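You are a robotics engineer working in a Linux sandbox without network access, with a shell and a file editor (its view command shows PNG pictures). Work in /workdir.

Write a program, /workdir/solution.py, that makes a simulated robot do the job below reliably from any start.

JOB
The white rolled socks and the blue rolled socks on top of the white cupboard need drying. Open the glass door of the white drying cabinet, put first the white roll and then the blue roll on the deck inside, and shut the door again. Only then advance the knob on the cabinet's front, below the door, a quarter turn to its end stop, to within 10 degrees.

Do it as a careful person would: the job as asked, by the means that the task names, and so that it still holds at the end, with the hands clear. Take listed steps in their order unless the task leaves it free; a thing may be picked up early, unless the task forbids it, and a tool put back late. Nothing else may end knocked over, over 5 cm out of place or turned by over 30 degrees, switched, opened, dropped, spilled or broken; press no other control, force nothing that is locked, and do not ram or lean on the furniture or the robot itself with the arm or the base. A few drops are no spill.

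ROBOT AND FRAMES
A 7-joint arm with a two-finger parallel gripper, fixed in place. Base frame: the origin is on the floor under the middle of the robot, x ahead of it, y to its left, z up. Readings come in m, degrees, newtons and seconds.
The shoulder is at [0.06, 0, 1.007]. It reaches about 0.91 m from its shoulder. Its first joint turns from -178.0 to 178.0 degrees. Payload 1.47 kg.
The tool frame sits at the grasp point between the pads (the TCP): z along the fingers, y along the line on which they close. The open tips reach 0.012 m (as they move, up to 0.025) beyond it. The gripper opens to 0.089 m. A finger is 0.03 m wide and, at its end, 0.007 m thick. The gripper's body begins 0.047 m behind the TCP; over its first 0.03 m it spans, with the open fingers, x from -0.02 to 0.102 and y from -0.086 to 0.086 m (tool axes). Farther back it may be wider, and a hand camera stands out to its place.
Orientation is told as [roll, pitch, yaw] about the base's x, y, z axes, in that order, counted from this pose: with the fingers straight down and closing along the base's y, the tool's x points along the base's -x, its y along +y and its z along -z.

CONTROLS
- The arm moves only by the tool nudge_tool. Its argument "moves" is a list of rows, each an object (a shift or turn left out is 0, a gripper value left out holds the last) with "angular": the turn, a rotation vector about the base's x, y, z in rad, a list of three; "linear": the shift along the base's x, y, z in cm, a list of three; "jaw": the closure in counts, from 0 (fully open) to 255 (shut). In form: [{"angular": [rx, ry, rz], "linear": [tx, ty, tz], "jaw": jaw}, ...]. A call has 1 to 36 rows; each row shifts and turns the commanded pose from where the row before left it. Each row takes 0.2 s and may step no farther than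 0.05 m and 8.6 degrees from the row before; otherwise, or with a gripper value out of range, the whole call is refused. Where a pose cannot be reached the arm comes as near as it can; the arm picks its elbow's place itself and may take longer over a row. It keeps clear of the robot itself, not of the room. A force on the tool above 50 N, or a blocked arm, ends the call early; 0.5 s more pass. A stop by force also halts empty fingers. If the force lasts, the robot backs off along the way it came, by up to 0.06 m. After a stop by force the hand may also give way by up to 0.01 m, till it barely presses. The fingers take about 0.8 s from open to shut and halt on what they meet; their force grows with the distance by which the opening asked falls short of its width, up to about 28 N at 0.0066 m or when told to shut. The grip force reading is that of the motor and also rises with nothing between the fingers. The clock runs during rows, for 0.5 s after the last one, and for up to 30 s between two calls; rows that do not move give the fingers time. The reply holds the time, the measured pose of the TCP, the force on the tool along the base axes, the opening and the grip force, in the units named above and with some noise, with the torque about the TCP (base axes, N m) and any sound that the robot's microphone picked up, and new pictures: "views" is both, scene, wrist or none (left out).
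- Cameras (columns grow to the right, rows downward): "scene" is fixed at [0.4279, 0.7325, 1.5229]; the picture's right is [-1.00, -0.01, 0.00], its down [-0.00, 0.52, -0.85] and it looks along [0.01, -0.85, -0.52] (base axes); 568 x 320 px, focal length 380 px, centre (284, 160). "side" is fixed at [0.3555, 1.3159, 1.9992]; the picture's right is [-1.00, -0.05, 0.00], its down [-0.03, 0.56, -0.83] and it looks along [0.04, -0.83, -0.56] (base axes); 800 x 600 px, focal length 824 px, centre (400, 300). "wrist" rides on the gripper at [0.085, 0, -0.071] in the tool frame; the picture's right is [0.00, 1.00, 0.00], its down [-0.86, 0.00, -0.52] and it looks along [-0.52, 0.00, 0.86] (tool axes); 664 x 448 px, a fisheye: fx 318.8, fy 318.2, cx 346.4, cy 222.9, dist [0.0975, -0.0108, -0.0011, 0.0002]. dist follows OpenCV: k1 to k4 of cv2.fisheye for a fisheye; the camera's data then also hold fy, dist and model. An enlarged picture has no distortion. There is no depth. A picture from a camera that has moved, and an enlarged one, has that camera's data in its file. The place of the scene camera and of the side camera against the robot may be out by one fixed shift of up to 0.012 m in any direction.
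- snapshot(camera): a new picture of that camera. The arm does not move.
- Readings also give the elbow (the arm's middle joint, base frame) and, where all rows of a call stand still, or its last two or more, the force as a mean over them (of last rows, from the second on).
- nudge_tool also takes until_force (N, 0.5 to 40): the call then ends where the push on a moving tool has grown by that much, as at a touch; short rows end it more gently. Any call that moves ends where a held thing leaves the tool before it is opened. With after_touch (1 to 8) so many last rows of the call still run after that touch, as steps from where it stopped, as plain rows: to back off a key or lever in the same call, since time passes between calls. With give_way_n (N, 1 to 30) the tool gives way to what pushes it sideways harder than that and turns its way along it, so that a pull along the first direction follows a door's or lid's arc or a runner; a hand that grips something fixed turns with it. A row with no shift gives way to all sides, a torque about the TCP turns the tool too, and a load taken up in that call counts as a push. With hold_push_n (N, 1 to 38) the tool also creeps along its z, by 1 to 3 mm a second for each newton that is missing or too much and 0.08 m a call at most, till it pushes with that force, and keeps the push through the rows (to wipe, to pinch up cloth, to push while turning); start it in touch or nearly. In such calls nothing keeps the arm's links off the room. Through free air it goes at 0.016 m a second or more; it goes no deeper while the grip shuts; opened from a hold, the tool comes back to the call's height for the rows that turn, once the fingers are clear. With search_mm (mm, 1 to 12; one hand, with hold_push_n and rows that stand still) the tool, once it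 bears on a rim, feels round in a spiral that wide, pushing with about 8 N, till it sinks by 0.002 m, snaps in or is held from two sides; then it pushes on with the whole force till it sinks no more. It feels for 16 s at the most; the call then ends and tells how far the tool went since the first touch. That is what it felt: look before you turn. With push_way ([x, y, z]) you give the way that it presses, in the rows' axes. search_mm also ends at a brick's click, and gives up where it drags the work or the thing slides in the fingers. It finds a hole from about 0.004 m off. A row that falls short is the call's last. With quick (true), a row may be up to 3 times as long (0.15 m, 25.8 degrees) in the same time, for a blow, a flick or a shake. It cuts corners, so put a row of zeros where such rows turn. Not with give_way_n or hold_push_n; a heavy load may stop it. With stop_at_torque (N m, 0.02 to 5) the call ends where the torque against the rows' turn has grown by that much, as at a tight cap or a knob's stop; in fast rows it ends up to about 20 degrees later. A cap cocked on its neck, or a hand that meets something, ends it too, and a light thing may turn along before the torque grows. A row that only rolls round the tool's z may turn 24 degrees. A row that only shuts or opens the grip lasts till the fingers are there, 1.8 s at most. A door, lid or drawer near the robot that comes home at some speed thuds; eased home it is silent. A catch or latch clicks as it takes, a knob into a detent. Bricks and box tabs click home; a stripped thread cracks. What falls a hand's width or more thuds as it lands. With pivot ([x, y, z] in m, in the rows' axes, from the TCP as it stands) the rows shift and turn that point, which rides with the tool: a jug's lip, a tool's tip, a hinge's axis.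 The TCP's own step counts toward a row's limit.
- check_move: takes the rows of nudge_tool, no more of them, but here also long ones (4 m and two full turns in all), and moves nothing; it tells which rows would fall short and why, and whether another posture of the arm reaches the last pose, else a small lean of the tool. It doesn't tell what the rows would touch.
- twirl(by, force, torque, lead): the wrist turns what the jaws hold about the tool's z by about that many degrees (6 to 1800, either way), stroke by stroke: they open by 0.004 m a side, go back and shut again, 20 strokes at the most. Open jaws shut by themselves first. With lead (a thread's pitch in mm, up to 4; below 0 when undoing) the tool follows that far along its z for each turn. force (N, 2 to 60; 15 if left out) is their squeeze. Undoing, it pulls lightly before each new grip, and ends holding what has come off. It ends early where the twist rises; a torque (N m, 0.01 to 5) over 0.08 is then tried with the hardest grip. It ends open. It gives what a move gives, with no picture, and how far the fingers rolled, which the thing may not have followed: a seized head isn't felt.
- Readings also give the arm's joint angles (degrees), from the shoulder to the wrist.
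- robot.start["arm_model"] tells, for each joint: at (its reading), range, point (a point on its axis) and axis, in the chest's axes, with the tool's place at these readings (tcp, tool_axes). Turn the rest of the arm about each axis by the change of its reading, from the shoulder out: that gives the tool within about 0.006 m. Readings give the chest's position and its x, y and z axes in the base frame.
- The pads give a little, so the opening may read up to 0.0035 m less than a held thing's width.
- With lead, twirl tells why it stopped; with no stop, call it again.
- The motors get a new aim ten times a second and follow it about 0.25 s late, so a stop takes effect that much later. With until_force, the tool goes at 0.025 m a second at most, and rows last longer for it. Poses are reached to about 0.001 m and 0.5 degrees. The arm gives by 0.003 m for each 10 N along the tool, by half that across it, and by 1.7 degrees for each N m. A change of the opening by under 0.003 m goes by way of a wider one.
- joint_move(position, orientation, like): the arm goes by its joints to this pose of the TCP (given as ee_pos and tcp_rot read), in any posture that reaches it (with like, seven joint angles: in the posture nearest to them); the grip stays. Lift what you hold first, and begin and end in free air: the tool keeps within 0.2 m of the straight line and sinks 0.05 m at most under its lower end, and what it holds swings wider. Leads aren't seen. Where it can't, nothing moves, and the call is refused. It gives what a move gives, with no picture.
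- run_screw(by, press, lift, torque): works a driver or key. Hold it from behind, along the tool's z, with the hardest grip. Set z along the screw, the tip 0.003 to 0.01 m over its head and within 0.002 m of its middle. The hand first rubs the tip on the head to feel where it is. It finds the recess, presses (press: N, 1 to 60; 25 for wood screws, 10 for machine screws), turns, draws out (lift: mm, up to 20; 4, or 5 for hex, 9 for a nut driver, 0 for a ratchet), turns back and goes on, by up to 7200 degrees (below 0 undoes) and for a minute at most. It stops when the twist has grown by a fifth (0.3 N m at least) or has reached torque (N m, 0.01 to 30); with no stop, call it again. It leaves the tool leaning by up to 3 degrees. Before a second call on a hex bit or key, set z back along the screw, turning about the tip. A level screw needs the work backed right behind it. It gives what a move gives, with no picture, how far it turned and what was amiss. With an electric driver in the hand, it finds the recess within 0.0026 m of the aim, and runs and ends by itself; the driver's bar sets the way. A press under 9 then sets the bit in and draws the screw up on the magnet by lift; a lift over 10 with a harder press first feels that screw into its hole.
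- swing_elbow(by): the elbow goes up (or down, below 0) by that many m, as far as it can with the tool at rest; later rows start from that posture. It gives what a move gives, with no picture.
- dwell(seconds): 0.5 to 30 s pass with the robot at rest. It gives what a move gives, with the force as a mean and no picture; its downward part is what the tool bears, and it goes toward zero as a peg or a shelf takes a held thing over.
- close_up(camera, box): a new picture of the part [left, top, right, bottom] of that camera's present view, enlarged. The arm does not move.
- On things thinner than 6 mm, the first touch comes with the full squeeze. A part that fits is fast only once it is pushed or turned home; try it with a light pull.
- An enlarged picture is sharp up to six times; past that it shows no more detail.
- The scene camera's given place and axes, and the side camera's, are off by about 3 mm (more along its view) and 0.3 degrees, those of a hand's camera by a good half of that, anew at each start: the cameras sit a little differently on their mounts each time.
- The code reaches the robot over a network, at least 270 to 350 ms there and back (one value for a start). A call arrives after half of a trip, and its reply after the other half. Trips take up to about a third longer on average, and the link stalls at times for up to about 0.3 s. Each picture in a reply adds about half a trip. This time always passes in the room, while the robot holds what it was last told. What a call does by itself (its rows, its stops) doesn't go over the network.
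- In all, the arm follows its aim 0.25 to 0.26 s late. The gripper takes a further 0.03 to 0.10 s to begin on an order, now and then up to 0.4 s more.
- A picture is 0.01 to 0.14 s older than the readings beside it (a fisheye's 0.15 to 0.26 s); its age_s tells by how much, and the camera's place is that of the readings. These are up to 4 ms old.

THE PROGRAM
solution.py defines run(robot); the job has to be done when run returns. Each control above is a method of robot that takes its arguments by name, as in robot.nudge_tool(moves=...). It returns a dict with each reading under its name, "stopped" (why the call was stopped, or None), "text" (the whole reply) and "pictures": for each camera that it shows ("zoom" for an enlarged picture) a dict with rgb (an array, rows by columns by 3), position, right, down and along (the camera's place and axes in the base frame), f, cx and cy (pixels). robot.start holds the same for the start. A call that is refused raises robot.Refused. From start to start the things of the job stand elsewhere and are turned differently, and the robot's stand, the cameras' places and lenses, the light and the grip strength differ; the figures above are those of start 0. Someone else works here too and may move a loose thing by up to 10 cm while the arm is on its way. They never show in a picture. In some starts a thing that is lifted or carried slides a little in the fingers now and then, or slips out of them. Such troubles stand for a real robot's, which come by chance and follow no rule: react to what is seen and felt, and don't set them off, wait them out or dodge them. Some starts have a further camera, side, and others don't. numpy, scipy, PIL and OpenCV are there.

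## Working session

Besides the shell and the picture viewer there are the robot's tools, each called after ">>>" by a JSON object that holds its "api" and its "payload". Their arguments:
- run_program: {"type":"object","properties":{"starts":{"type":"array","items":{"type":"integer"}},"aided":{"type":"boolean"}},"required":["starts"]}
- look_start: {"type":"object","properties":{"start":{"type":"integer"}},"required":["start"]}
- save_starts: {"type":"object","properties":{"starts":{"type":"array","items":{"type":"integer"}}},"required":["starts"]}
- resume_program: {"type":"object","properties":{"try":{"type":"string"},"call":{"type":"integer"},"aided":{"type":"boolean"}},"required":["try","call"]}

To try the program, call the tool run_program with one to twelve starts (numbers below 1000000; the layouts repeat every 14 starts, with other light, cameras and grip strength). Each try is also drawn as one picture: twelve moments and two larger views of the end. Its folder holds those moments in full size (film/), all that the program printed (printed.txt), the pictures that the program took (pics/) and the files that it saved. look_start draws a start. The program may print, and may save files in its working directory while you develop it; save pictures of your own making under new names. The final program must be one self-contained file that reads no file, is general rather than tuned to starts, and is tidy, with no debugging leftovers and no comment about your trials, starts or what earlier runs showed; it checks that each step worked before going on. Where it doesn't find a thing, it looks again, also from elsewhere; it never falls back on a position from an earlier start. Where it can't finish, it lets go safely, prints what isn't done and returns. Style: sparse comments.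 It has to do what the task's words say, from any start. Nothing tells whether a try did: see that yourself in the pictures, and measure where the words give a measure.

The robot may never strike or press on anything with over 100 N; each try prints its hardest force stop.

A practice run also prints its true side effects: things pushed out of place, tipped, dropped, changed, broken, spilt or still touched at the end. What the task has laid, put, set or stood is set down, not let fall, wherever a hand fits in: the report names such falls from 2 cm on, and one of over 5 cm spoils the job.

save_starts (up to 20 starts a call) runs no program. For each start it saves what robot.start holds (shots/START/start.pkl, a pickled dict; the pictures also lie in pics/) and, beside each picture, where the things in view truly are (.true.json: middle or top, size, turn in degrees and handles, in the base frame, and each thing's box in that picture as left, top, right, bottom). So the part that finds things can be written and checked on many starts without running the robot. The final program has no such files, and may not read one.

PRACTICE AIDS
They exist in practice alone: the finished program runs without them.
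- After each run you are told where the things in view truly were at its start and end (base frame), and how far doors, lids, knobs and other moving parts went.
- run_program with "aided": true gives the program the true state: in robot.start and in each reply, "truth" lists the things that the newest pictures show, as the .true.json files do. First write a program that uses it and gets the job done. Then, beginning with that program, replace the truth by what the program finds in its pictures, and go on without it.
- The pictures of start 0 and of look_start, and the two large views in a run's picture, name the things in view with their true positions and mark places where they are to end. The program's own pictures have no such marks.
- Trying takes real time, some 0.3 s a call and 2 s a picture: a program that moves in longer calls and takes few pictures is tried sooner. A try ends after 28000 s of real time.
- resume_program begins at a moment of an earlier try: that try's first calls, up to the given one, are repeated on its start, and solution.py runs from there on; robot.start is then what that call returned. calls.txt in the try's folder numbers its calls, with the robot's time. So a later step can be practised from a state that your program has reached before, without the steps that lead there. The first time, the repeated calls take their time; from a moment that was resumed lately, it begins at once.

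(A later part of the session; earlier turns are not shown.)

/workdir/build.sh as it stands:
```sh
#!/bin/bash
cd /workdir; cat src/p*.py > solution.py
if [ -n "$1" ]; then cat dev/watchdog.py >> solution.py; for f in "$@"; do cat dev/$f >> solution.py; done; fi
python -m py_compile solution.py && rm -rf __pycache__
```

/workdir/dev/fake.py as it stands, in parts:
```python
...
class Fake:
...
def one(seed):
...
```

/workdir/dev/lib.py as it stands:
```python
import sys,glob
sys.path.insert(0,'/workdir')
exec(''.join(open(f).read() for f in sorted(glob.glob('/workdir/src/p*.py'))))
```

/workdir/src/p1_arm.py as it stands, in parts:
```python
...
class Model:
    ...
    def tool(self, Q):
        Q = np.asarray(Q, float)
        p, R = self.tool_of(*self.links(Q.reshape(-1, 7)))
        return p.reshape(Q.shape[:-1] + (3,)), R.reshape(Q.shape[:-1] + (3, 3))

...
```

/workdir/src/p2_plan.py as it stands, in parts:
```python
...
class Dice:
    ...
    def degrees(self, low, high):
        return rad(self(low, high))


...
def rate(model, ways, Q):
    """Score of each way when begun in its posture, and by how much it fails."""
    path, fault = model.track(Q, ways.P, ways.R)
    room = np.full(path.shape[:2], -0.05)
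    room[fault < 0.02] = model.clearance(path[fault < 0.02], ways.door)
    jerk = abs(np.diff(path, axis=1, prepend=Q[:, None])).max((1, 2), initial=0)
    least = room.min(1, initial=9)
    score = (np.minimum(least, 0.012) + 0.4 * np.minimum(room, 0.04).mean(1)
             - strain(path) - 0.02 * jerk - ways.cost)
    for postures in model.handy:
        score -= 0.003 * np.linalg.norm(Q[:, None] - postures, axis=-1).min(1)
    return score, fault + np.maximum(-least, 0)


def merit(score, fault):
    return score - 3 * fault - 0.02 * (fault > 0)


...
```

```bash
cd /workdir; cat src/p6_job.py
```

```text
# ---------------------------------------------------------------- the job

FRONT_LOOK = np.array([0, -.17, .93]), (.3, .42)
LOOKOUTS = [((.07, .2, .83), (.32, .42), (-40, 40), (50, 85)), ((.2, .15, .83), (.3, .5), (-60, 10), (35, 70)),
            ((.1, -.17, .89), (.22, .35), (-35, 20), (15, 40)), ((.08, .42, .83), (.3, .42), (-10, 70), (45, 85)),
            ((.03, .15, .83), (.25, .35), (-90, 0), (55, 88)), ((.18, -.17, 1.13), (.3, .5), (-60, 10), (25, 70))]
LOW_GRIP, STEEP_GRIP, TIP_GRIP = ((18, 40), 24, .016), ((18, 85), 45, .011), ((12, 35), 24, .004)
RELEASE_WIDTH = 0.078
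USUAL_LOAD = np.array([.003, 0, .02]), unit([.45, 0, .89])


class Job:
    def __init__(self, robot):
        self.robot, self.arm = robot, Arm(robot)
        self.model, self.held = self.arm.model, None

    # -------- looking

    def hand_view(self, picture):
        p, R = self.arm.pose()
        return View(picture, hand_parts(self.model.to_base(p), self.model.axes @ R, self.model.width))

    def look(self):
        return self.hand_view(self.robot.snapshot(camera='wrist')['pictures']['wrist'])

    def look_closer(self, view, place, radius):
        place, size = self.model.to_base(place), np.array(view.light.shape[::-1])
        half = np.clip(radius * view.pixels_per_m(place), 38, size[1] / 2 - 4)
        middle = np.clip(view.project(place), half, size - half)
        box = [int(x) for x in (*(middle - half), *(middle + half))]
        return self.hand_view(self.robot.close_up(camera='wrist', box=box)['pictures']['zoom'])

    def glances(self):
        """Growing sets of views of the room: the hand rises and turns its camera round."""
        views = [self.hand_view(picture) if camera == 'wrist' else View(picture)
                 for camera, picture in self.robot.start['pictures'].items()]
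        yield views
        self.arm.shift(0.08 * UP, until_force=8)
        for roll in rad([75, 0, -75, -140]) * np.copysign(1, self.arm.q[6]):
            goal = np.r_[self.arm.q[:6], roll]
            self.arm.move(*self.model.tool(line(self.arm.q[None], goal[None], 12)[0]), 0.03)
            views.append(self.look())
            yield views

    def find_cabinet(self):
        for views in self.glances():
            (best, pose), *others = cabinet_guesses(views, self.model.shoulder_in_base)
            rival = max([0] + [value for value, other in others if np.linalg.norm(other - pose) > 0.1])
            if best > max(22, rival + 5):
                break
        self.model.place(pose[:3], pose[3])
        if best < 12 or not self.measure_cabinet():
            raise Stuck('the drying cabinet is not to be seen')

    def measure_cabinet(self):
        """Place the cabinet's frame by near looks at its shut front; False if none fits."""
        guess, good_fit = np.r_[self.model.origin, self.model.yaw], 24
        for azimuth in (-45, 15), (-10, 20), (-45, -20), (-45, 15):
            if self.arm.travel(looking(*FRONT_LOOK, azimuth, (28, 64))) is None:
                continue
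            pose, fit = cabinet_pose(self.look(), guess)
            if fit > good_fit and np.linalg.norm(pose - guess) < 0.12:
                self.model.place(pose[:3], pose[3])
                good_fit = fit
            if good_fit > 32:
                break
        return good_fit > 24

    def see_roll(self, colour):
        """Look for a roll from where the hand is, and note its place; False if it doesn't show."""
        view = self.look()
        places = [p for surface in SURFACES.values() for p in roll_places(view, self.model, colour, surface)[:5]]
        places += [centre for name, (centre, _) in self.model.rolls.items() if name == colour]
        fits = sorted((fit_roll(view, self.model, colour, p) for p in places), key=lambda f: -f[2] * min(f[3], 1))
        for near, _, fit, shown in fits[:3]:
            if fit * shown > 0.2:
                centre, yaw, fit, shown = fit_roll(self.look_closer(view, near, 0.09), self.model, colour, near)
                if fit > 0.72 and shown > 0.5:
                    self.model.rolls[colour] = centre, yaw
                    return True
        return False

    def find_roll(self, colour, from_here=True):
        if from_here and self.see_roll(colour):
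            return
        for target, *angles in LOOKOUTS:
            if self.arm.travel(looking(np.array(target), *angles)) is not None and self.see_roll(colour):
                return
        raise Stuck(f'the {colour} roll is not to be seen')

    def see_door(self):
        """Note the door's angle if the picture shows another than was thought; False then."""
        angle, fit = door_angle(self.look(), self.model)
        if fit < 16 or abs(max(angle, 0) - self.model.door) < rad(3):
            return True
        self.model.door = max(angle, 0)
        return False

    def see_knob(self):
        return knob_angle(self.look_closer(self.look(), KNOB - [KNOB_DEPTH, 0, 0], 0.035), self.model)

    # -------- the door

    def swing_door(self, goal):
        arm, model, clicks = self.arm, self.model, self.arm.clicks
        for _ in range(8):
            arm.jaws(DOOR_WIDTH)
            end = max(goal, rad(2)) if abs(goal - model.door) < rad(66) else DOOR_HALF_OPEN
            way = arm.travel(swinging(model.door, end)) or arm.travel(swinging(model.door, (model.door + end) / 2))
            if way is None:
                raise Stuck('there is no free way to the handle')
            if not self.see_door():
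                continue
            P, R, shut = way.P[0], way.R[0], False
            held = arm.move(P[:DOOR_LEAD + 1], R[:DOOR_LEAD + 1], until_force=8) and 0.005 < arm.jaws(0) < 0.018
            if held:
                arm.guide(P[DOOR_LEAD:-DOOR_LEAD], R[DOOR_LEAD:-DOOR_LEAD])
                if goal == 0 and self.handle_angle() < rad(4.5):
                    bears = not arm.shift([0.03, 0, 0], 0.001, until_force=5)
                    shut = bears and self.handle_angle() < rad(3.5 if arm.clicks > clicks else 1.5)
                model.door = 0.0 if shut else max(self.handle_angle(), 0)
            arm.jaws(DOOR_WIDTH)
            arm.shift(-0.06 * arm.pose()[1][:, 2])
            if self.see_door() and (abs(model.door - goal) < rad(4) if goal else shut):
                return
            if model.door < rad(3) and (goal or not held):
                self.measure_cabinet()
        raise Stuck('the door does not follow the hand')

    def handle_angle(self):
        p, R = self.arm.pose()
        bar = p + 0.007 * R[:, 2]
        return wrap(np.arctan2(HANDLE[1], HANDLE[0]) - np.arctan2(bar[1], bar[0]))

    # -------- the rolls

    def pick(self, colour, grip, handy=()):
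        """Take a roll up; False if the arm has no such grip on it where it lies."""
        arm, model = self.arm, self.model
        for _ in range(6):
            arm.jaws(OPEN)
            centre, yaw = model.rolls[colour]
            way = arm.travel(grasping(model, centre, yaw, *grip), model.without(colour).but(handy=handy))
            if way is None:
                return False
            if not self.see_roll(colour):
                self.find_roll(colour, from_here=False)
                continue

            seen, seen_yaw = model.rolls[colour]
            turned = wrap(seen_yaw - yaw, np.pi)
            P, R = seen + (way.P[0] - centre) @ turn(UP, turned).T, turn(UP, turned) @ way.R[0, 0]
            if (np.linalg.norm(seen - centre) > 0.012 or abs(turned) > rad(8)
                    or not arm.can_do(Ways(P[None], R[None], way.cost), model.without(colour))):
                continue
            if arm.move(P[:GRASP_LEAD + 1], R, until_force=4) and self.between_fingers(colour):
                if 0.03 < arm.jaws(0) < 0.068:
                    model.load = carried(*arm.pose(), seen, way.facts['along'][0] + turned)
                    self.held = colour
                    del model.rolls[colour]
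                    arm.move(P[GRASP_LEAD + 1:], R)
                    return True
                arm.jaws(OPEN)
            arm.move(P[0], R)
            self.find_roll(colour)
        raise Stuck(f'the {colour} roll escapes the fingers')

    def between_fingers(self, colour):
        centre, _ = self.model.rolls[colour]
        seen, _, fit, _ = fit_roll(self.look(), self.model, colour, centre)
        return fit > 0.4 and np.linalg.norm(seen - centre) < 0.012

    def set_down(self, setting):
        """Carry the held roll to a place and lower it till it bears; False if it is still held."""
        arm, model = self.arm, self.model
        for _ in range(4):
            way = arm.travel(setting(model.load), model.but(width=RELEASE_WIDTH))
            if way is None:
                return False
            P, R = way.P[0], way.R[0, 0]
            if arm.move(P, R, until_force=5) and not arm.shift(-0.03 * UP, 0.003, until_force=3):
                model.load = None
                arm.jaws(RELEASE_WIDTH)
                arm.move(P[-2::-1], R)
                model.rolls[self.held] = way.facts['centre'][0], way.facts['along'][0]
                return True

            # It touched too soon or not at all, so it hangs otherwise than was thought.
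            p, _ = arm.pose()
            nearest = np.linalg.norm(P - p, axis=1).argmin()
            arm.move(P[nearest::-1] + 0.003 * UP, R)
            model.load = model.load[0] + (0.015 if p[2] < P[-1, 2] - 0.025 else -0.012) * R[2], model.load[1]
        return False

    def park(self):
        if not self.set_down(lambda load: parking(self.model, load)):
            raise Stuck(f'there is no free place for the {self.held} roll')

    def rake(self, colour):
        arm, model = self.arm, self.model
        arm.jaws(0)
        way = arm.travel(raking(model, *model.rolls[colour]), model.without(colour))
        if way is None:
            return False
        P, R = way.P[0], way.R[0, 0]
        if arm.move(P[:RAKE_LEAD], R, until_force=4):
            arm.move(P[RAKE_LEAD], R, 0.003, until_force=2)
            arm.move(P[RAKE_LEAD + 1:-1] + (arm.pose()[0] - P[RAKE_LEAD]) * UP, R, 0.005, until_force=10)
        arm.shift(0.06 * UP - 0.02 * R[:, 2])
        arm.jaws(OPEN)
        return True

    def bring_nearer(self, colour):
        """Move a roll that is hard to take; False if the hand gets no hold on it at all."""
        try:
            if not (self.pick(colour, STEEP_GRIP) or self.rake(colour) or self.pick(colour, TIP_GRIP)):
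                return False
            if self.model.load is not None:
                self.park()
        except Slipped:
            self.arm.jaws(OPEN)
        self.find_roll(colour)
        return True

    def can_take(self, colour, grip, door):
        model = self.model.but(door=door, width=OPEN)
        return possible(model.without(colour), grasping(model, *model.rolls[colour], *grip), model)

    def can_move(self, colour, door):
        model = self.model.but(door=door, width=0)
        return (self.can_take(colour, STEEP_GRIP, door) or self.can_take(colour, TIP_GRIP, door)
                or possible(model.without(colour), raking(model, *model.rolls[colour]), model))

    def make_ready(self, colour):
        """See to it that the roll lies where it can be taken once the door is wide open."""
        for _ in range(7):
            if self.can_take(colour, LOW_GRIP, DOOR_OPEN) or not self.bring_nearer(colour):
                return

    def prepare(self):
        self.find_roll('white', from_here=False)
        self.find_roll('blue')
        self.make_ready('white')
        self.make_ready('blue')

    def on_deck(self, colour):
        centre, yaw = self.model.rolls[colour]
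        front = centre[0] - ROLL_HALF * abs(np.cos(yaw)) - ROLL_RADIUS * abs(np.sin(yaw))
        return abs(centre[2] - DECK - ROLL_RADIUS) < 0.02 and front > 0.027

    def stow(self, colour):
        for _ in range(8):
            if self.on_deck(colour):
                return
            loaded = self.model.but(load=USUAL_LOAD, width=RELEASE_WIDTH)
            doorway = search(loaded, stowing(USUAL_LOAD, colour == 'white'), loaded, rounds=2)[1]
            try:
                if self.pick(colour, LOW_GRIP, [doorway] if len(doorway) else []):
                    if not self.set_down(lambda load: stowing(load, colour == 'white')):
                        self.park()
                    self.find_roll(colour)
                elif not self.bring_nearer(colour):
                    if not self.can_move(colour, DOOR_HALF_OPEN):
                        raise Stuck(f'the {colour} roll is out of reach')
                    self.swing_door(DOOR_HALF_OPEN)
                    self.make_ready(colour)
                    self.swing_door(DOOR_OPEN)
            except Slipped:
                self.arm.jaws(OPEN)
                self.find_roll(colour)
        if not self.on_deck(colour):
            raise Stuck(f'the {colour} roll does not get onto the deck')

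    def shut_door(self):
        if self.see_roll('white'):
            self.stow('white')
        self.swing_door(0)

    # -------- the knob

    def turn_knob(self):
        arm, angle = self.arm, 0.0
        for _ in range(5):
            arm.jaws(KNOB_OPENING)
            way = arm.travel(turning(rad(96) - angle), self.model.but(knob_in_the_way=False))
            if way is None:
                raise Stuck('there is no free way to the knob')

            # The knob is shallow, so the finger tips first feel for the panel behind it.
            P, R = way.P[0, KNOB_LEAD:-KNOB_LEAD], way.R[0, KNOB_LEAD:-KNOB_LEAD]
            if arm.move(P[0] - [0.01, 0, 0], R[0], until_force=4):
                arm.move(P[0] + [0.009, 0, 0], R[0], 0.0012, until_force=2.5)
            deeper = arm.pose()[0][0] - P[0, 0] - 0.004
            if deeper > -0.011:
                P = P + [deeper, 0, 0]
                if arm.move(P[0], R[0]) and 0.024 < arm.jaws(0) < 0.034:
                    arm.guide(P, R, stop_at_torque=0.4)
            arm.jaws(KNOB_OPENING)
            arm.shift([-0.06, 0, 0.006])
            seen = self.see_knob()
            if seen is None and arm.travel(looking(KNOB, (.18, .26), (-30, 10), (15, 40))):
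                seen = self.see_knob()
            if seen is None:
                raise Stuck('the mark on the knob is not to be seen')
            if seen > rad(85):
                return
            angle = max(seen, 0)
        raise Stuck('the knob does not follow the fingers')

    def withdraw(self):
        if self.model.load is not None:
            self.park()
        elif self.model.width < KNOB_OPENING - 0.005:
            self.arm.jaws(KNOB_OPENING)
        self.arm.travel(resting(self.model), tries=3)


def run(robot):
    warnings.simplefilter('ignore', RuntimeWarning)
    job = Job(robot)
    steps = [('find the cabinet', job.find_cabinet), ('find the rolls', job.prepare),
             ('open the door', lambda: job.swing_door(DOOR_OPEN)),
             ('put the white roll on the deck', lambda: job.stow('white')),
             ('put the blue roll on the deck', lambda: job.stow('blue')),
             ('shut the door', job.shut_door), ('turn the knob', job.turn_knob)]
    for i, (_, step) in enumerate(steps):
        try:
            step()
        except (Stuck, robot.Refused) as reason:
            print(f'Stopped: {reason}. Not done:', '; '.join(name for name, _ in steps[i:]) + '.')
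            break
    else:
        print('Both rolls are on the deck, the door is shut and the knob is at its end stop.')
    try:
        job.withdraw()
    except (Stuck, Slipped, robot.Refused) as reason:
        print('The hand could not draw back:', reason)
```

```bash
cd /workdir; cat dev/fake.py; cat dev/log.py; cat dev/watchdog.py
```

```text
from static1 import *
import sys,multiprocessing as mp,collections,io,contextlib,traceback
import lib; G=vars(lib)
class Fake:
    class Refused(Exception): pass
    def __init__(s,w,q,g):
        s.w,s.q,s.g=w,q,g; s.width=OPEN; s.grip=None; s.t=0; s.knob=0; s.least=9; s.carry=[]; s.cur=[]; s.rows=0; s.where=''
        s.start=dict(s.reply(),**{'chest position':[0,0,1.007],'arm_model':{'point':[[.06,0,0]]}})
    def reply(s,stopped=None,heard=None):
        p,R=s.w.tool(s.q); Rb=s.w.axes@R*[-1,1,-1]
        return {'joint angles':np.degrees(s.q),'gripper_width':s.width,'ee_pos':s.w.to_base(p),'tcp_rot':Rotation.from_matrix(Rb).as_euler('xyz',degrees=True),'force':[0,0,0],'stopped':stopped,'heard':heard,'time':s.t}
    def dwell(s,seconds): return s.reply()
    def nudge_tool(s,moves,until_force=None,stop_at_torque=None):
        w=s.w; p,R=w.tool(s.q); s.t+=1
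        if 'jaw' in moves[0]:
            want=np.interp(moves[0]['jaw'],[0,50,100,200,255],[OPEN,.072,.0539,.0189,0])
            if want>s.width:
                if s.grip in w.rolls or s.grip in('white','blue'):
                    c,a=s.held; c=p+R@c; a=R@a; c[2]=(DECK if c[1]<0 else TOP)+ROLL_RADIUS; w.rolls[s.grip]=c,np.arctan2(a[1],a[0]); s.carry.append(np.array(s.cur)); s.cur=[]
                s.grip=None; s.width=want
            else:
                s.width=want
                if want<.01:
                    if np.linalg.norm((apply(turn(UP,-w.door),HANDLE)-p)[:2])<.02: s.grip,s.width='door',.01
                    elif np.linalg.norm(KNOB-p)<.045: s.grip,s.width='knob',.029
                    for k,(c,y) in list(w.rolls.items()):
                        if np.linalg.norm(c-p)<.06 and not s.grip and s.near==k: s.grip,s.width,s.held=k,.046,((c-p)@R,heading(y)@R); del w.rolls[k]
            w.width=s.width; return s.reply()
        for row in moves:
            s.t+=.2; s.rows+=1
            p=p+np.array(row['linear'])/100@w.axes; R=Rotation.from_rotvec(np.array(row['angular'])@w.axes).as_matrix()@R
            Q,miss=w.solve(s.q[None]+s.g.normal(0,rad(.25),7)*np.linalg.norm(row['linear'])/2,p[None],R[None],5); s.q=Q[0]
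            if miss[0]>.01: return s.reply('short')
            if s.grip=='door':
                bar=p+.007*R[:,2]; a=wrap(np.arctan2(HANDLE[1],HANDLE[0])-np.arctan2(bar[1],bar[0])); w.door=max(a,0)
                if a<0: return s.reply('force','click')
            elif s.grip=='knob': s.knob=rad(90)
            elif s.grip:
                c=p+R@s.held[0]; s.cur.append(c)
                if until_force and row['linear'][2]<0 and c[2]<(DECK if c[1]<0 else TOP)+ROLL_RADIUS: return s.reply('force')
            elif until_force==2.5 and p[0]>-.03: return s.reply('force')
            if not until_force and s.grip not in('door','knob'):
                c=w.but(rolls={k:v for k,v in w.rolls.items() if np.linalg.norm(v[0]-p)>.13},knob_in_the_way=False,load=s.held if s.grip else None).clearance(s.q[None])[0]
                if c<s.least and np.linalg.norm(KNOB-p)>.1: s.least=c; s.where=f'{p}'
        return s.reply()
class FJob(Job):
    def find_cabinet(s):
        s.model.place(s.robot.w.origin,s.robot.w.yaw)
        if not s.measure_cabinet(): raise Stuck('no look')
    def look(s): return None
    def see_roll(s,colour):
        s.robot.near=colour
        c,y=s.robot.w.rolls[colour]; p,R=s.arm.pose(); cam=p+R@[.085,0,-.071]; d=unit(c-cam)@R
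        if d@[-.52,0,.86]<.68 or np.linalg.norm(c-cam)>.6 or gap_to(line(c[None],cam,40),CABINET).min()<=0: return False
        s.model.rolls[colour]=c+s.robot.g.normal(0,.001,3)*[1,1,0],wrap(y,np.pi); return True
    def see_door(s): s.model.door=s.robot.w.door; return True
    def see_knob(s): return s.robot.knob
    def between_fingers(s,c): return True
    def rake(s,colour):
        s.robot.near=None; f=s.find_roll
        if not Job.rake(s,colour): return False
        w=s.robot.w; c,y=w.rolls[colour]; out=unit((c-w.shoulder)*[1,1,0]); th=wrap(y-np.arctan2(out[1],out[0]),np.pi)
        w.rolls[colour]=c,y-np.clip(th,-.55,.55); return True
G['cabinet_pose']=lambda v,g:(g,40)
N=collections.Counter()
def count(name,bad):
    f=G[name]
    def g(*a,**k):
        r=f(*a,**k); N[name]+=1; N[name+'!']+=bool(bad(r)); return r
    G[name]=g
count('plan',lambda r:r is None); count('search',lambda r:not len(r[0]))
def random_layout(seed):
    g=np.random.default_rng(seed)
    if seed<14:
        s,m,rolls=layout(seed); m.rolls=dict(zip(('white','blue'),rolls)); return m,rad(s['joint angles']),g
    while True:
        far=g.random()<.3
        base,yaw=((-.744,.25),45) if far else ((-.394-.05*g.integers(6),.2+.05*g.integers(5)),g.choice([0,0,0,45,45,90,90,-45,135]))
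        if not far and base[0]>-.55 and base[1]<.33: continue
        m=Model([.06,0,1.007]); m.place(-turn(UP,rad(yaw))@[*base,0],rad(yaw)); m.rolls={}
        for k in 'white','blue':
            while True:
                c=np.array([g.uniform(0,.22 if far else .18),g.uniform(.055,.35),.8295]); y=g.uniform(-np.pi/2,np.pi/2)
                ends=c+np.outer([-.03,0,.03],heading(y))
                if gap_to(ends,CLUTTER[:1]+CABINET).min()>.04 and np.hypot(*(ends[:,:2]-(.29,.385)).T).min()>.14 and all(np.linalg.norm(c-o)>.125 for o,_ in m.rolls.values()): break
            m.rolls[k]=c,y
        to=m.to_base([-.15,-.02,0])-[.06,0,0]; q=rad([0,-8,0,97,0,91,0]); q[0]=np.arctan2(to[1],to[0]); q[6]=wrap(np.pi+q[0]); q[6]=np.clip(q[6],-2.8,2.8)
        if m.clearance(q[None])[0]>.03: return m,q,g
def one(seed):
    m,q,g=random_layout(seed); G['RNG']=np.random.default_rng(seed); N.clear(); t0=time.process_time()
    desc=f"{m.shoulder[:2]} {np.degrees(m.yaw):.0f} "+' '.join(f'{c[:2]} {np.degrees(wrap(y,np.pi)):.0f}' for c,y in m.rolls.values())
    r=Fake(m,q,g); G['Job_']=Job; buf=io.StringIO()
    with contextlib.redirect_stdout(buf):
        try: run_(r)
        except Exception: print(traceback.format_exc()[-600:])
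    ok=buf.getvalue().startswith('Both') and len(buf.getvalue().splitlines())==1
    L=[np.linalg.norm(np.diff(c,axis=0),axis=1) for c in r.carry]; void=sum(l[(c[1:,0]<-.05)].sum() for l,c in zip(L,r.carry))
    return dict(seed=seed,ok=ok,desc=desc,text=buf.getvalue().strip(),t=r.t,cpu=time.process_time()-t0,least=r.least,where=r.where,n=len(L),len=sum(l.sum() for l in L),void=void,top=np.mean([c[:,2].max() for c in r.carry] or [0]),noroute=N['plan!'],noway=N['search!'],plans=N['plan'])
import inspect
src=''.join(open(f).read() for f in sorted(glob.glob('/workdir/src/p*.py')))
exec(src[src.index('def run(robot)'):].replace('def run(','def run_(').replace('Job(robot)','FJob(robot)'))
if __name__=='__main__':
    seeds=eval(sys.argv[1]); R=[]
    with mp.Pool(2) as p:
        for r in p.imap_unordered(one,seeds):
            R.append(r)
            if not r['ok'] or r['least']<-.003 or r['noroute']>3 or len(sys.argv)>2: print(r['seed'],r['desc'],f"t {r['t']:.0f} cpu {r['cpu']:.0f} least {r['least']:.3f} {r['where']} n {r['n']} len {r['len']:.2f} noroute {r['noroute']} noway {r['noway']}",'' if r['ok'] else r["text"][-330:],flush=True)
    print('ok',sum(r['ok'] for r in R),'/',len(R),*[f"{k} {np.mean([r[k] for r in R if r['ok']]):.3f}" for k in 't cpu least n len void top noroute noway plans'.split()])


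import time,pickle,traceback
_run=run
def run(robot):
    wd=watchdog(2400); t0=time.time(); np.set_printoptions(precision=3,suppress=True,linewidth=200)
    CALLS=[]; logf=open('log.txt','w'); S={'truth':None,'depth':0,'job':None,'n':0}
    def log(*a): print('  '*S['depth']+' '.join(str(x) for x in a),file=logf,flush=True)
    def short(x):
        if isinstance(x,Ways): return 'way'
        if isinstance(x,View): return 'view'
        if callable(x): return getattr(x,'__qualname__','f').split('.')[0]
        if isinstance(x,Model): return 'm'
        if isinstance(x,(tuple,list)): return '('+' '.join(short(y) for y in x)+')'
        if isinstance(x,(float,np.floating)): return f'{x:.3f}'
        if isinstance(x,np.ndarray) and x.size>7: return 'arr'
        return str(x)
    class Proxy:
        start=robot.start; Refused=robot.Refused
        def __getattr__(self,name):
            def call(**k):
                r=getattr(robot,name)(**k); S['n']+=1; j=S['job']
                CALLS.append((name,k,{a:b for a,b in r.items() if a not in('pictures','text')},j and dict(vars(j.model),rolls=dict(j.model.rolls))))
                if name=='snapshot' and 'truth' in r and j:
                    m=j.model; out=[]; p,R=j.arm.pose()
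                    for t in r['truth']:
                        if t['name']=='rolled socks':
                            c=m.from_base(t['centre']); out.append(f"roll {c} {np.degrees(wrap(rad(t['yaw'])-m.yaw,np.pi)):.0f}"+(f" TOOL {(c-p)@R} axis {heading(rad(t['yaw'])-m.yaw)@R}" if m.load is not None and np.linalg.norm(c-p)<.08 else ''))
                        elif 'now' in t: out.append(f"{t['name'].split()[-1]} {t['now']}")
                    log('#',S['n'],'truth',' | '.join(out))
                if name in('nudge_tool','dwell'):
                    F=np.linalg.norm(r['force']); snd=[l for l in r['text'].split('\n') if 'ound' in l or 'thud' in l]
                    if r['stopped'] or F>12 or snd: log('#',S['n'],'t',r['time'],'F',round(F,1),'w',r['gripper_width'],r['stopped'],snd)
                return r
            return call
    def trace(cls,name,enter=True):
        f=getattr(cls,name)
        def g(self,*a,**k):
            if cls is Job: S['job']=self
            if enter: log(name,*map(short,a),'@',S['n']); S['depth']+=1
            try: r=f(self,*a,**k)
            except Exception as e: log('!!',name,repr(e)); raise
            finally: S['depth']-=enter
            m=self.model; extra=''
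            if name in('see_roll',) and r: extra=short(m.rolls[a[0]][0])+f' {np.degrees(m.rolls[a[0]][1]):.0f}'
            if name=='pick' and r: extra='load '+short(m.load); self.look()
            if name=='travel' and r is not None:
                extra='q '+str(np.degrees(self.q).round().astype(int))
                if m.load is not None: S['job'].look()
            if name=='guide': extra=f'F {self.force()}'
            if name=='find_cabinet' and 'truth' in robot.start:
                d=[t for t in robot.start['truth'] if t['name']=='shoe dryer door']
                if d: extra='hinge err '+short(m.from_base([*d[0]['pivot'][:2],0]))+f' yaw {np.degrees(m.yaw):.2f}'
            if r is not None or extra or name=='travel': log('->',name,*([] if enter else map(short,a)),'=',short(r),extra)
            return r
        setattr(cls,name,g)
    for n in 'find_cabinet find_roll swing_door pick set_down park bring_nearer prepare stow turn_knob withdraw rake make_ready measure_cabinet shut_door'.split():
        if hasattr(Job,n): trace(Job,n)
    for n in 'see_roll see_door see_knob between_fingers can_take can_move'.split():
        if hasattr(Job,n): trace(Job,n,False)
    for n in 'travel guide jaws'.split(): trace(Arm,n,False)
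    G=globals()
    def ftrace(name,show):
        f=G[name]
        def g(*a,**k):
            r=f(*a,**k); s=show(a,r)
            if s: log('.',name,s)
            return r
        G[name]=g
    ftrace('door_angle',lambda a,r:f'{np.degrees(r[0]):.1f} {r[1]:.1f}')
    ftrace('cabinet_pose',lambda a,r:short(r))
    ftrace('cabinet_guesses',lambda a,r:short(r[:3]))
    ftrace('carried',lambda a,r:'raw '+short((a[2]-a[0])@a[1])+short(heading(a[3])@a[1]))
    ftrace('plan',lambda a,r:'NO ROUTE' if r is None else '')
    ftrace('search',lambda a,r:'NO WAY' if not len(r[0]) else '')
    ftrace('fit_roll',lambda a,r:short(r) if a[0].fisheye is None or sys._getframe(2).f_code.co_name=='between_fingers' else '')
    f0=Arm.follow
    def follow(self,P,R):
        r=f0(self,P,R)
        if not r: log('. follow broke off')
        return r
    Arm.follow=follow
    try: _run(Proxy())
    except Exception: print(traceback.format_exc()[-900:])
    pickle.dump(CALLS,open('calls.pkl','wb')); log('real',round(time.time()-t0),'robot',S['job'].arm.reply['time']); wd.cancel()
import threading, os, sys, time
def watchdog(seconds):
    def bite():
        import traceback
        for f in sys._current_frames().values(): print(''.join(traceback.format_stack(f)[-4:]))
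        print('WATCHDOG',flush=True); os._exit(3)
    t=threading.Timer(seconds,bite); t.daemon=True; t.start(); return t
```

```bash
cd /workdir; cat src/p5_sight.py; cat dev/sum.py dev/carry.py dev/slides.py
```

```text
# ---------------------------------------------------------------- pictures

def blur(image, sigma):
    return cv2.GaussianBlur(image, (0, 0), sigma)


class View:
    """A picture and its camera, in the base frame."""

    def __init__(self, picture, hand=None):
        self.rgb = np.asarray(picture['rgb'], np.float32)
        self.light = np.log(self.rgb.mean(2) + 12)
        self.position = np.asarray(picture['position'], np.float32)
        self.axes = np.array([picture['right'], picture['down'], picture['along']], np.float32)
        self.centre = np.array([picture['cx'], picture['cy']], np.float32) - 0.5
        self.focus = np.array([picture['f'], picture.get('fy', picture['f'])], np.float32)
        self.fisheye = np.float32([*picture['dist'][::-1], 1]) if picture.get('model') == 'fisheye' else None
        clear = np.ones(self.light.shape, np.uint8)
        if self.fisheye is not None:
            rows, columns = np.indices(clear.shape)
            clear[np.hypot(columns - self.centre[0], rows - self.centre[1]) > 1.13 * self.focus[0]] = 0
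        for part in hand if hand is not None else ():
            cv2.fillConvexPoly(clear, self.outline(part).round().astype(np.int32), 0)
        self.clear = clear > 0

    def project(self, points):
        d = (np.asarray(points, np.float32) - self.position) @ self.axes.T
        if self.fisheye is None:
            scale = 1 / np.maximum(d[..., 2], 0.005)
        else:
            off = np.hypot(d[..., 0], d[..., 1]) + 1e-9
            angle = np.minimum(np.arctan2(off, d[..., 2]), 1.6)
            scale = angle * np.polyval(self.fisheye, angle * angle) / off
        return self.centre + self.focus * d[..., :2] * scale[..., None]

    def outline(self, points):
        return cv2.convexHull(self.project(points))[:, 0]

    def sample(self, image, points, outside=0.0):
        """Values of an image at a two-dimensional array of points."""
        return cv2.remap(image, self.project(points), None, cv2.INTER_LINEAR, borderValue=outside)

    def pixels_per_m(self, point):
        return self.focus[0] / np.linalg.norm(point - self.position)


def hand_parts(p, R, width):
    """Convex pieces that cover what the hand camera sees of the hand."""
    pad, tip = width / 2, tip_reach(width)
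    parts = [list(itertools.product((-.02, .022), (-.06, .06), (-.056, -.08)))]
    for s in (-1, 1):
        finger = list(itertools.product((-.018, .018), (s * (pad - .003), s * (pad + .012)), (tip + .003, tip - .05)))
        knuckle = list(itertools.product((-.02, .02), (s * pad, s * (pad + .024)), (tip - .038, tip - .07)))
        root = list(itertools.product((-.02, .02), (s * .015, s * .075), (-.05, -.08)))
        parts += [finger, knuckle + root]
    return [p + np.array(part) @ R.T for part in parts]


def edges(*rows):
    """Points on edges, the way to their dark side and the way that their face looks."""
    marks = [(p, dark, face) for a, b, n, dark, face in rows for p in np.linspace(a, b, n)]
    return np.array(marks, np.float32).swapaxes(0, 1)


FRONT, SIDE, DOWN, LEFT, RIGHT, IN = (-1, 0, 0), (0, 1, 0), (0, 0, -1), (0, 1, 0), (0, -1, 0), (1, 0, 0)
CABINET_EDGES = edges(
    ((0, -.025, .8645), (0, -.26, .8645), 8, DOWN, FRONT), ((0, -.025, .815), (0, -.2, .815), 6, UP, FRONT),
    ((0, -.03, .92), (0, -.03, 1.05), 4, RIGHT, FRONT), ((.005, -.287, .92), (.005, -.287, 1.05), 4, LEFT, FRONT),
    ((0, -.06, 1.073), (0, -.26, 1.073), 4, DOWN, FRONT), ((.012, -.06, .889), (.012, -.26, .889), 4, UP, FRONT),
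    ((.12, 0, 1.067), (.275, 0, 1.067), 5, DOWN, SIDE), ((.12, 0, 1.004), (.275, 0, 1.004), 5, UP, SIDE),
    ((.098, 0, 1.02), (.098, 0, 1.05), 3, IN, SIDE), ((.297, 0, 1.02), (.297, 0, 1.05), 3, FRONT, SIDE),
    ((-.044, .05, TOP), (-.044, .6, TOP), 7, FRONT, UP), ((.416, .05, TOP), (.416, .25, TOP), 3, IN, UP),
    ((.376, 0, .9), (.376, 0, 1.08), 3, IN, SIDE), ((.376, -.03, 1.102), (.376, -.31, 1.102), 3, IN, UP),
    ((.04, -.34, 1.102), (.34, -.34, 1.102), 3, RIGHT, UP))
PANEL_EDGES = edges(
    ((0, -.012, .8645), (0, -.33, .8645), 40, DOWN, FRONT), ((0, -.012, .815), (0, -.2, .815), 20, UP, FRONT),
    ((0, -.2835, .82), (0, -.2835, .854), 14, LEFT, FRONT), ((0, -.3275, .82), (0, -.3275, .854), 14, RIGHT, FRONT),
    ((0, -.288, .859), (0, -.323, .859), 8, UP, FRONT), ((0, -.03, .91), (0, -.03, 1.06), 24, RIGHT, FRONT))
DOOR_EDGES = edges(
    ((.003, -.03, .9), (.003, -.03, 1.06), 12, RIGHT, FRONT), ((.003, -.288, .9), (.003, -.288, 1.06), 24, LEFT, FRONT),
    ((.003, -.04, 1.073), (.003, -.28, 1.073), 24, DOWN, FRONT), ((.012, -.04, .889), (.012, -.28, .889), 24, UP, FRONT))


def edge_score(view, marks, poses, span, most=0.6):
    """How well edges match the picture, for a batch of poses (x, y, z, yaw) of their frame."""
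    image = np.where(view.clear, blur(view.light, 0.7), np.float32(np.nan))
    points, dark, face = marks

    def score(poses):
        poses = np.asarray(poses, np.float32)
        axes = turn(UP, -poses[:, 3]).astype(np.float32)
        at, across = points @ axes + poses[:, None, :3], np.float32(span) * dark @ axes
        contrast = view.sample(image, at - across, np.nan) - view.sample(image, at + across, np.nan)
        facing = ((face @ axes) * unit(view.position - at)).sum(-1)
        return (np.clip(np.nan_to_num(contrast), -most, most) * np.clip(5 * facing, 0, 1)).sum(1)
    return score if poses is None else np.concatenate([score(poses[i:i + 8000]) for i in range(0, len(poses), 8000)])


def climb(score, start, steps, rounds=12):
    """Improve a guess by trying all steps round it, with smaller ones where none helps."""
    moves = np.array(list(itertools.product(*[(0, -s, s) if s else (0,) for s in steps])))
    best = np.array(start, float)
    for _ in range(rounds):
        values = score(best + moves)
        best = best + moves[values.argmax()]
        if not values.argmax():
            moves = moves / 2
    return best, values.max()


def cabinet_guesses(views, shoulder):
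    """Poses of the cabinet's frame that fit the pictures, the best first, with their scores."""
    ahead, left, yaw = np.mgrid[.24:.96:.02, -.7:.3:.02, -np.pi:np.pi:rad(5)].reshape(3, -1)
    poses = np.c_[shoulder[:2] + ahead[:, None] * heading(yaw)[:, :2] + left[:, None] * heading(yaw + np.pi / 2)[:, :2],
                  np.zeros(len(yaw)), yaw]
    scores = sum(edge_score(v, CABINET_EDGES, poses, 0.02) for v in views)
    guesses = []
    for _ in range(12):
        pose = poses[scores.argmax()]
        scores[(np.linalg.norm(poses - pose, axis=1) < 0.1)] = -99
        for span in (0.016, 0.009):
            fits = [edge_score(v, CABINET_EDGES, None, span) for v in views]
            pose, value = climb(lambda p: sum(f(p) for f in fits), pose, (span / 2, span / 2, 0, 2 * span))
        guesses.append((value, pose))
    return sorted(guesses, key=lambda g: -g[0])


def cabinet_pose(view, guess):
    """The pose of the cabinet's frame from a near view of its front, and how well it fits."""
    for marks, spans, most in (CABINET_EDGES, (.02, .01), 0.6), (PANEL_EDGES, (.005, .0025, .0012), 1.0):
        for span in spans:
            guess, fit = climb(edge_score(view, marks, None, span, most), guess, (span / 2, span / 2, 0, 2 * span), 20)
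    return guess, fit


def likeness(view, colour, place):
    """For each pixel, from -1 to 1, how much it looks like the roll; 0 where nothing is seen."""
    mm = view.pixels_per_m(place) / 1000
    smooth = blur(view.rgb, max(0.4 * mm, 0.6)) + 10
    tint = smooth / smooth.mean(2, keepdims=True)
    blueness = (tint[..., 2] - tint[..., 0]) / (tint[..., 2] + tint[..., 0])
    if colour == 'blue':
        neutral = np.clip(np.percentile(blueness[view.clear], 30), -0.15, 0.08)
        return np.clip((blueness - neutral - 0.2) / 0.1, -1, 1) * view.clear

    # White knit differs from white paint by its fine pattern, which runs two ways at once.
    fine = max(0.45 * mm, 0.6)
    detail = blur(view.light, fine) - blur(view.light, 2.2 * fine)
    gx, gy = (cv2.Sobel(detail, -1, *way) * fine / 8 for way in ((1, 0), (0, 1)))
    xx, xy, yy = (blur(product, max(1.2 * mm, 1.5)) for product in (gx * gx, gx * gy, gy * gy))
    knit = np.sqrt(np.maximum((xx + yy) / 2 - np.hypot((xx - yy) / 2, xy), 1e-10))
    level = max(2.6 * np.percentile(knit[view.clear], 30), min(0.0022 * mm, 0.004))
    plain = np.linalg.norm(tint - np.median(tint[view.clear], 0), axis=2) < 0.2
    bright = view.light > np.median(view.light[view.clear]) - 1.3
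    like = np.where(plain & bright, np.clip(2 * np.log(knit / level), -1, 1), -1)
    return like.astype(np.float32) * view.clear


def roll_places(view, model, colour, surface):
    """Places on a surface where something like the roll shows, the likeliest first."""
    z, (x0, x1), (y0, y1) = surface
    grid = np.mgrid[x0 - .06:x1 + .06:.004, y0 - .06:y1 + .06:.004]
    grid = np.dstack([*grid, np.full(grid[0].shape, z + ROLL_RADIUS)])
    ahead = view.position + 0.35 * view.axes[2]
    flat = np.maximum(view.sample(likeness(view, colour, ahead), model.to_base(grid)), 0)
    score = blur(flat, 4) - blur(flat, 12)
    peaks = (score == ndimage.maximum_filter(score, 17)) & (score > 0.08)
    peaks &= ((grid[..., :2] > (x0, y0)) & (grid[..., :2] < (x1, y1))).all(-1)
    places = grid[peaks][np.argsort(-score[peaks])]
    sight_lines = line(places, model.from_base(view.position), 40)
    return places[(gap_to(places, CLUTTER) > 0.01) & (gap_to(sight_lines, CABINET) > 0).all(1)]


ROLL_SHAPE = np.array([(x * ROLL_HALF, k * .028 * np.cos(a), k * .028 * np.sin(a) - .0015)
                       for x, k in ((-1, .85), (-.9, 1), (.9, 1), (1, .85))
                       for a in np.arange(16) * np.pi / 8])


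def fit_roll(view, model, colour, near):
    """The lying roll whose outline fits best: centre, yaw, how well it fits and how much of it shows."""
    shrink = 3
    like, clear = (cv2.resize(np.float32(image), None, None, 1 / shrink, 1 / shrink, cv2.INTER_AREA)
                   for image in (likeness(view, colour, model.to_base(near)), view.clear))

    def outline(pose, size=1.0):
        points = size * ROLL_SHAPE @ turn(UP, pose[2]).T + (*pose[:2], near[2])
        return (view.outline(model.to_base(points)) + 0.5) / shrink - 0.5

    def inside(polygon):
        mask = np.zeros(like.shape, np.uint8)
        return cv2.fillConvexPoly(mask, np.int32(16 * polygon), 1, shift=4) > 0

    def score(poses):
        return np.array([like[inside(outline(pose))].sum() for pose in poses])

    starts = [climb(score, (*near[:2], yaw), (.012, .012, .3), 5) for yaw in np.arange(4) * np.pi / 4]
    pose, _ = climb(score, max(starts, key=lambda s: s[1])[0], (.004, .004, .12))
    body = inside(outline(pose))
    ring = inside(outline(pose, 1.5)) & ~inside(outline(pose, 1.15))
    share = [(like[part] > 0).sum() / (clear[part].sum() + 1) for part in (body, ring)]
    shown = clear[body].sum() / (cv2.contourArea(outline(pose)) + 1)
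    return np.r_[pose[:2], near[2]], wrap(pose[2], np.pi), share[0] - share[1], shown


def door_angle(view, model):
    """The door's angle at which its window's edges fit best, and how well."""
    angles = rad(np.arange(-3, 113, 0.25))
    poses = np.c_[np.tile(model.origin, (len(angles), 1)), model.yaw - angles]
    scores = sum(edge_score(view, DOOR_EDGES, poses, span, 0.3) for span in (0.003, 0.006))
    return angles[scores.argmax()], scores.max()


def knob_angle(view, model):
    """How far the red mark on the knob's face has turned from OFF; None if it doesn't show."""
    left, up = np.mgrid[-.018:.018:.0003, -.018:.018:.0003]
    face = KNOB + np.dstack([np.full(left.shape, -KNOB_DEPTH), left, up])
    colour = blur(view.sample(view.rgb, model.to_base(face)), 1) + 8
    redness = np.log(colour[..., 0] / colour[..., 1:].mean(2))
    redness = (redness - np.median(redness[np.hypot(left, up) < .011])) * (np.hypot(left, up) < .017)
    if redness.max() < 0.25:
        return None
    parts, _ = ndimage.label(redness > 0.5 * redness.max())
    mark = parts == parts.flat[redness.argmax()]
    spread, ways = np.linalg.eigh(np.cov(left[mark], up[mark]))
    if not spread[1] > max(4 * spread[0], 0.0012 ** 2):
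        return None
    return wrap(np.arctan2(ways[1, 1], ways[0, 1]) - np.pi / 4, np.pi) + np.pi / 4
import sys,glob,re,pickle,numpy as np
for d in sorted(glob.glob(f'/workdir/runs/{sys.argv[1]}_start*'),key=lambda d:int(d.split('start')[-1])):
    try: t=open(d+'/log.txt').read()
    except OSError: print(d,'no log'); continue
    n=int(d.split('start')[-1]); c=lambda k:t.count(k)
    h=re.search(r'hinge err (.*)',t); F=[float(x) for x in re.findall(r' F ([\d.]+) w',t)]
    print(f"{n:6d} L{n%14:<2d} {h.group(1) if h else ''} noroute {c('NO ROUTE')} noway {c('NO WAY')} broke {c('broke off')} grasp {c('travel grasping')} swing {c('travel swinging')} stow {c('travel stowing')} park {c('travel parking')} knob {c('travel turning')} looks {c('travel looking')} slip {c('travel Slipped')+c('!! pick Slipped')} unseen {len(re.findall('see_roll [a-z]+ = False',t))} Fmax {max(F+[0])} {t.splitlines()[-1]}")
import pickle,glob,sys,numpy as np
tot=[]
for d in sorted(glob.glob(f'/workdir/runs/{sys.argv[1]}_start*')):
    C=pickle.load(open(d+'/calls.pkl','rb')); out=[]; cur=None; prev=None
    for n,k,r,m in C:
        if n!='nudge_tool': continue
        if m['load'] is not None and prev is not None:
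            P=(np.array(prev)+np.cumsum([np.array(x.get('linear',[0,0,0]))/100 for x in k['moves']],0)-m['origin'])@m['axes']
            cur=P if cur is None else np.r_[cur,P]
        elif cur is not None:
            void=(cur[:,0]<-.05)|(cur[:,1]>.72); L=np.linalg.norm(np.diff(cur,axis=0),axis=1).sum()
            out.append(f'rows {len(cur):3d} void {void.sum():3d} len {L:.2f} zmax {cur[:,2].max():.2f}'); tot.append((len(cur),void.sum(),L)); cur=None
        prev=r['ee_pos']
    print(f"{d.split('start')[-1]:>5s}",' | '.join(out))
print(np.mean(tot,0))
import re,glob,sys,numpy as np
for f in sorted(glob.glob(f'/workdir/runs/{sys.argv[1]}_start*/log.txt')):
    last=None; out=[]
    for l in open(f):
        m=re.search(r'TOOL \[([^\]]*)\] axis \[([^\]]*)\]',l)
        if 'carried raw' in l: last=None
        if m:
            v=np.array(m.group(1).split(),float); a=np.array(m.group(2).split(),float)
            if last is not None and (np.linalg.norm(v-last[0])>.0022 or abs(a@last[1])<.99): out.append(f'{((v-last[0])*1000).round()} {np.degrees(np.arccos(min(1,abs(a@last[1])))):.0f}deg')
            last=v,a
        if 'travel Slipped' in l or 'pick Slipped' in l: out.append('SLIP')
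    if out: print(f.split('/')[-2],*out)
```

```bash
cd /workdir; cp -r src src_handy; cd dev; cat > dbg32.py <<'EOF'
from fake import *
import fake
seed=int(sys.argv[1])
f=Fake.nudge_tool
def g(s,moves,**k):
    before=s.least; r=f(s,moves,**k)
    if s.least<before and s.least<0:
        st=traceback.extract_stack()
        p,R=s.w.tool(s.q)
        gaps=s.w.gaps(s.q[None])[0]
        print('least',round(s.least,3),[x.name for x in st[-6:-1]],'door',np.degrees(s.w.door).round(1),'p',p,'z',R[:,2],'q',np.degrees(s.q).round(),'ball',gaps.argmin(),gaps.min(),len(moves))
    return r
Fake.nudge_tool=g
print(one(seed))
EOF
OMP_NUM_THREADS=1 OPENBLAS_NUM_THREADS=1 timeout 200 python dbg32.py 32 & OMP_NUM_THREADS=1 OPENBLAS_NUM_THREADS=1 timeout 200 python dbg32.py 33; wait; cat lib.py static1.py
```

```text
{'seed': 32, 'ok': False, 'desc': '[-0.702  0.208] 45 [0.126 0.166] -32 [0.148 0.3  ] -7', 'text': "least -0.028 ['run_', '<lambda>', 'swing_door', 'shift', 'move'] door 60.0 p [-0.308 -0.075  1.029] z [ 0.254 -0.772 -0.583] q [ 120.   68. -105.  142.   59.   27.    6.] ball 6 -0.028088202506303783 4\nBoth rolls are on the deck, the door is shut and the knob is at its end stop.", 't': 306.1999999999943, 'cpu': 21.980546764000003, 'least': np.float64(-0.028088202506303783), 'where': '[-0.308 -0.075  1.029]', 'n': 2, 'len': np.float64(2.7027939807436177), 'void': np.float64(0.7266872693440916), 'top': np.float64(1.2385113010187234), 'noroute': 1, 'noway': 0, 'plans': 13}
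{'seed': 33, 'ok': False, 'desc': '[-0.702  0.208] 45 [0.13  0.161] 46 [0.054 0.292] 59', 'text': "least -0.028 ['run_', '<lambda>', 'swing_door', 'shift', 'move'] door 60.0 p [-0.308 -0.075  1.03 ] z [ 0.254 -0.771 -0.584] q [ 120.   68. -105.  142.   59.   27.    6.] ball 6 -0.02798653188347816 4\nBoth rolls are on the deck, the door is shut and the knob is at its end stop.", 't': 337.99999999999295, 'cpu': 26.312233683, 'least': np.float64(-0.02798653188347816), 'where': '[-0.308 -0.075  1.03 ]', 'n': 3, 'len': np.float64(4.077870499628983), 'void': np.float64(2.5715952027943594), 'top': np.float64(1.2029934929806307), 'noroute': 1, 'noway': 2, 'plans': 15}
import sys,glob
sys.path.insert(0,'/workdir')
exec(''.join(open(f).read() for f in sorted(glob.glob('/workdir/src/p*.py'))))
from lib import *
import truth,time
np.set_printoptions(precision=3,suppress=True,linewidth=200)
def layout(i):
    s,th=truth.load(i); p,a=truth.cab(th); m=Model([.06,0,1.007]); m.place([*p,0],a)
    rolls=[(m.from_base(t['centre']),rad(t['yaw'])-a) for t in th if t['name']=='rolled socks']
    return s,m,rolls
if __name__=='__main__':
  for i in range(14):
    t0=time.time(); s,m,rolls=layout(i); m.rolls=dict(enumerate(rolls))
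    if i==0: print(m.to_base(m.tool(rad(s['joint angles']))[0]),s['ee_pos'])
    def rep(m,o):
        w,Q,sc=postures(m,o); return f'{len(w):3d}/{sc[0]*1000:4.0f}' if len(w) else '  ---   '
    out=f'L{i:2d} look '+rep(m,look_options(m,np.array([0,-.17,.93]),(.3,.42),(-45,15),(15,50)))
    out+=' knob '+rep(m.but(width=KNOB_OPENING,knob_in_the_way=False),knob_options(rad(96)))
    for d in (90,100,108):
        md=m.but(door=rad(d)); out+=f'\n    door{d:3d} '+rep(m.but(width=DOOR_WIDTH),door_options(0,rad(d)))
        for k,(c,y) in enumerate(rolls):
            o=grasp_options(md.without(k),c,y,(18,68)); out+=f' | roll{k} {len(o.P):4d} '+rep(md.without(k),cheapest(o,600))
        for dn in (25,40,55):
            R=aim(0,rad(dn)); load=carried(np.array([-.012,0,.008]),R,np.zeros(3),0.)
            out+=f' | deck{dn} '+rep(md.but(load=load,width=.075),deck_options(load,UP@R,True))
    print(out,round(time.time()-t0,1),flush=True)
```

```bash
cd /workdir; cp src_018/p1_arm.py src_018/p4_robot.py src_018/p6_job.py src/; python - <<'EOF'
p='/workdir/src/p2_plan.py'; s=open(p).read()
s=s.replace("""    for postures in model.handy:
        score -= 0.003 * np.linalg.norm(Q[:, None] - postures, axis=-1).min(1)
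""","")
open(p,'w').write(s)
EOF
diff -r src src_018; cd dev; OMP_NUM_THREADS=1 OPENBLAS_NUM_THREADS=1 timeout 575 python fake.py "range(44)"
```

```text
diff -r src/p2_plan.py src_018/p2_plan.py
154,158d153
<     if model.load is not None:
<         # Carry by a short, low way, and over the furniture where that can be.
<         over_floor = gap_to(P * [1, 1, 0], [CUPBOARD]) > 0.005
<         care = 0.012 + 0.012 * over_floor + 0.06 * np.maximum(P[..., 2] - 1.2, 0)
<         score -= (care[:, 1:] * np.linalg.norm(np.diff(P, axis=1), axis=-1)).sum(1)
1 [-0.752  0.158] 45 [0.063 0.243] 45 [0.262 0.234] -5 t 160 cpu 12 least 0.005 [-0.318  0.074  1.289] n 1 len 1.36 noroute 0 noway 29 Stopped: the blue roll is out of reach. Not done: put the blue roll on the deck; shut the door; turn the knob.
22 [-0.384  0.4  ] 0 [0.009 0.219] 19 [0.153 0.21 ] 54 t 389 cpu 44 least 0.006 [ 0.072 -0.109  0.91 ] n 3 len 4.04 noroute 6 noway 2 
26 [-0.352  0.392] -45 [0.099 0.242] -60 [0.1   0.107] 1 t 364 cpu 47 least 0.001 [ 0.086 -0.095  0.913] n 3 len 3.67 noroute 8 noway 3 
28 [-0.402  0.442] -45 [0.006 0.07 ] -31 [0.141 0.152] 57 t 402 cpu 43 least 0.002 [ 0.067 -0.106  0.924] n 3 len 4.26 noroute 7 noway 3 
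35 [-0.602  0.392] -45 [0.029 0.344] -26 [0.105 0.225] -72 t 414 cpu 37 least 0.003 [ 0.066 -0.181  0.911] n 9 len 3.98 noroute 0 noway 24 Stopped: the blue roll does not get onto the deck. Not done: put the blue roll on the deck; shut the door; turn the knob.
ok 42 / 44 t 332.457 cpu 24.429 least 0.004 n 2.214 len 3.206 void 0.960 top 1.306 noroute 0.976 noway 0.667 plans 13.738
```

```bash
cd /workdir; sed -i 's/return score - 3 \* fault - 0.02 \* (fault > 0)/return score - 3 * fault - 0.06 * (fault > 0)/' src/p2_plan.py; cd dev; OMP_NUM_THREADS=1 OPENBLAS_NUM_THREADS=1 timeout 575 python fake.py "range(44)"
```

```text
1 [-0.752  0.158] 45 [0.063 0.243] 45 [0.262 0.234] -5 t 166 cpu 12 least 0.001 [-0.308  0.099  1.116] n 1 len 1.61 noroute 0 noway 29 Stopped: the blue roll is out of reach. Not done: put the blue roll on the deck; shut the door; turn the knob.
26 [-0.352  0.392] -45 [0.099 0.242] -60 [0.1   0.107] 1 t 375 cpu 44 least 0.002 [ 0.013 -0.136  0.925] n 3 len 3.82 noroute 8 noway 3 
28 [-0.402  0.442] -45 [0.006 0.07 ] -31 [0.141 0.152] 57 t 401 cpu 35 least 0.003 [ 0.07  -0.086  0.925] n 3 len 4.30 noroute 4 noway 3 
35 [-0.602  0.392] -45 [0.029 0.344] -26 [0.105 0.225] -72 t 414 cpu 35 least 0.003 [ 0.066 -0.181  0.911] n 9 len 3.98 noroute 0 noway 24 Stopped: the blue roll does not get onto the deck. Not done: put the blue roll on the deck; shut the door; turn the knob.
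ok 42 / 44 t 331.233 cpu 23.288 least 0.004 n 2.214 len 3.147 void 0.864 top 1.299 noroute 0.810 noway 0.667 plans 13.500
```

```bash
cd /workdir; ./build.sh log.py; wc -l solution.py
```

```text
1447 solution.py
```

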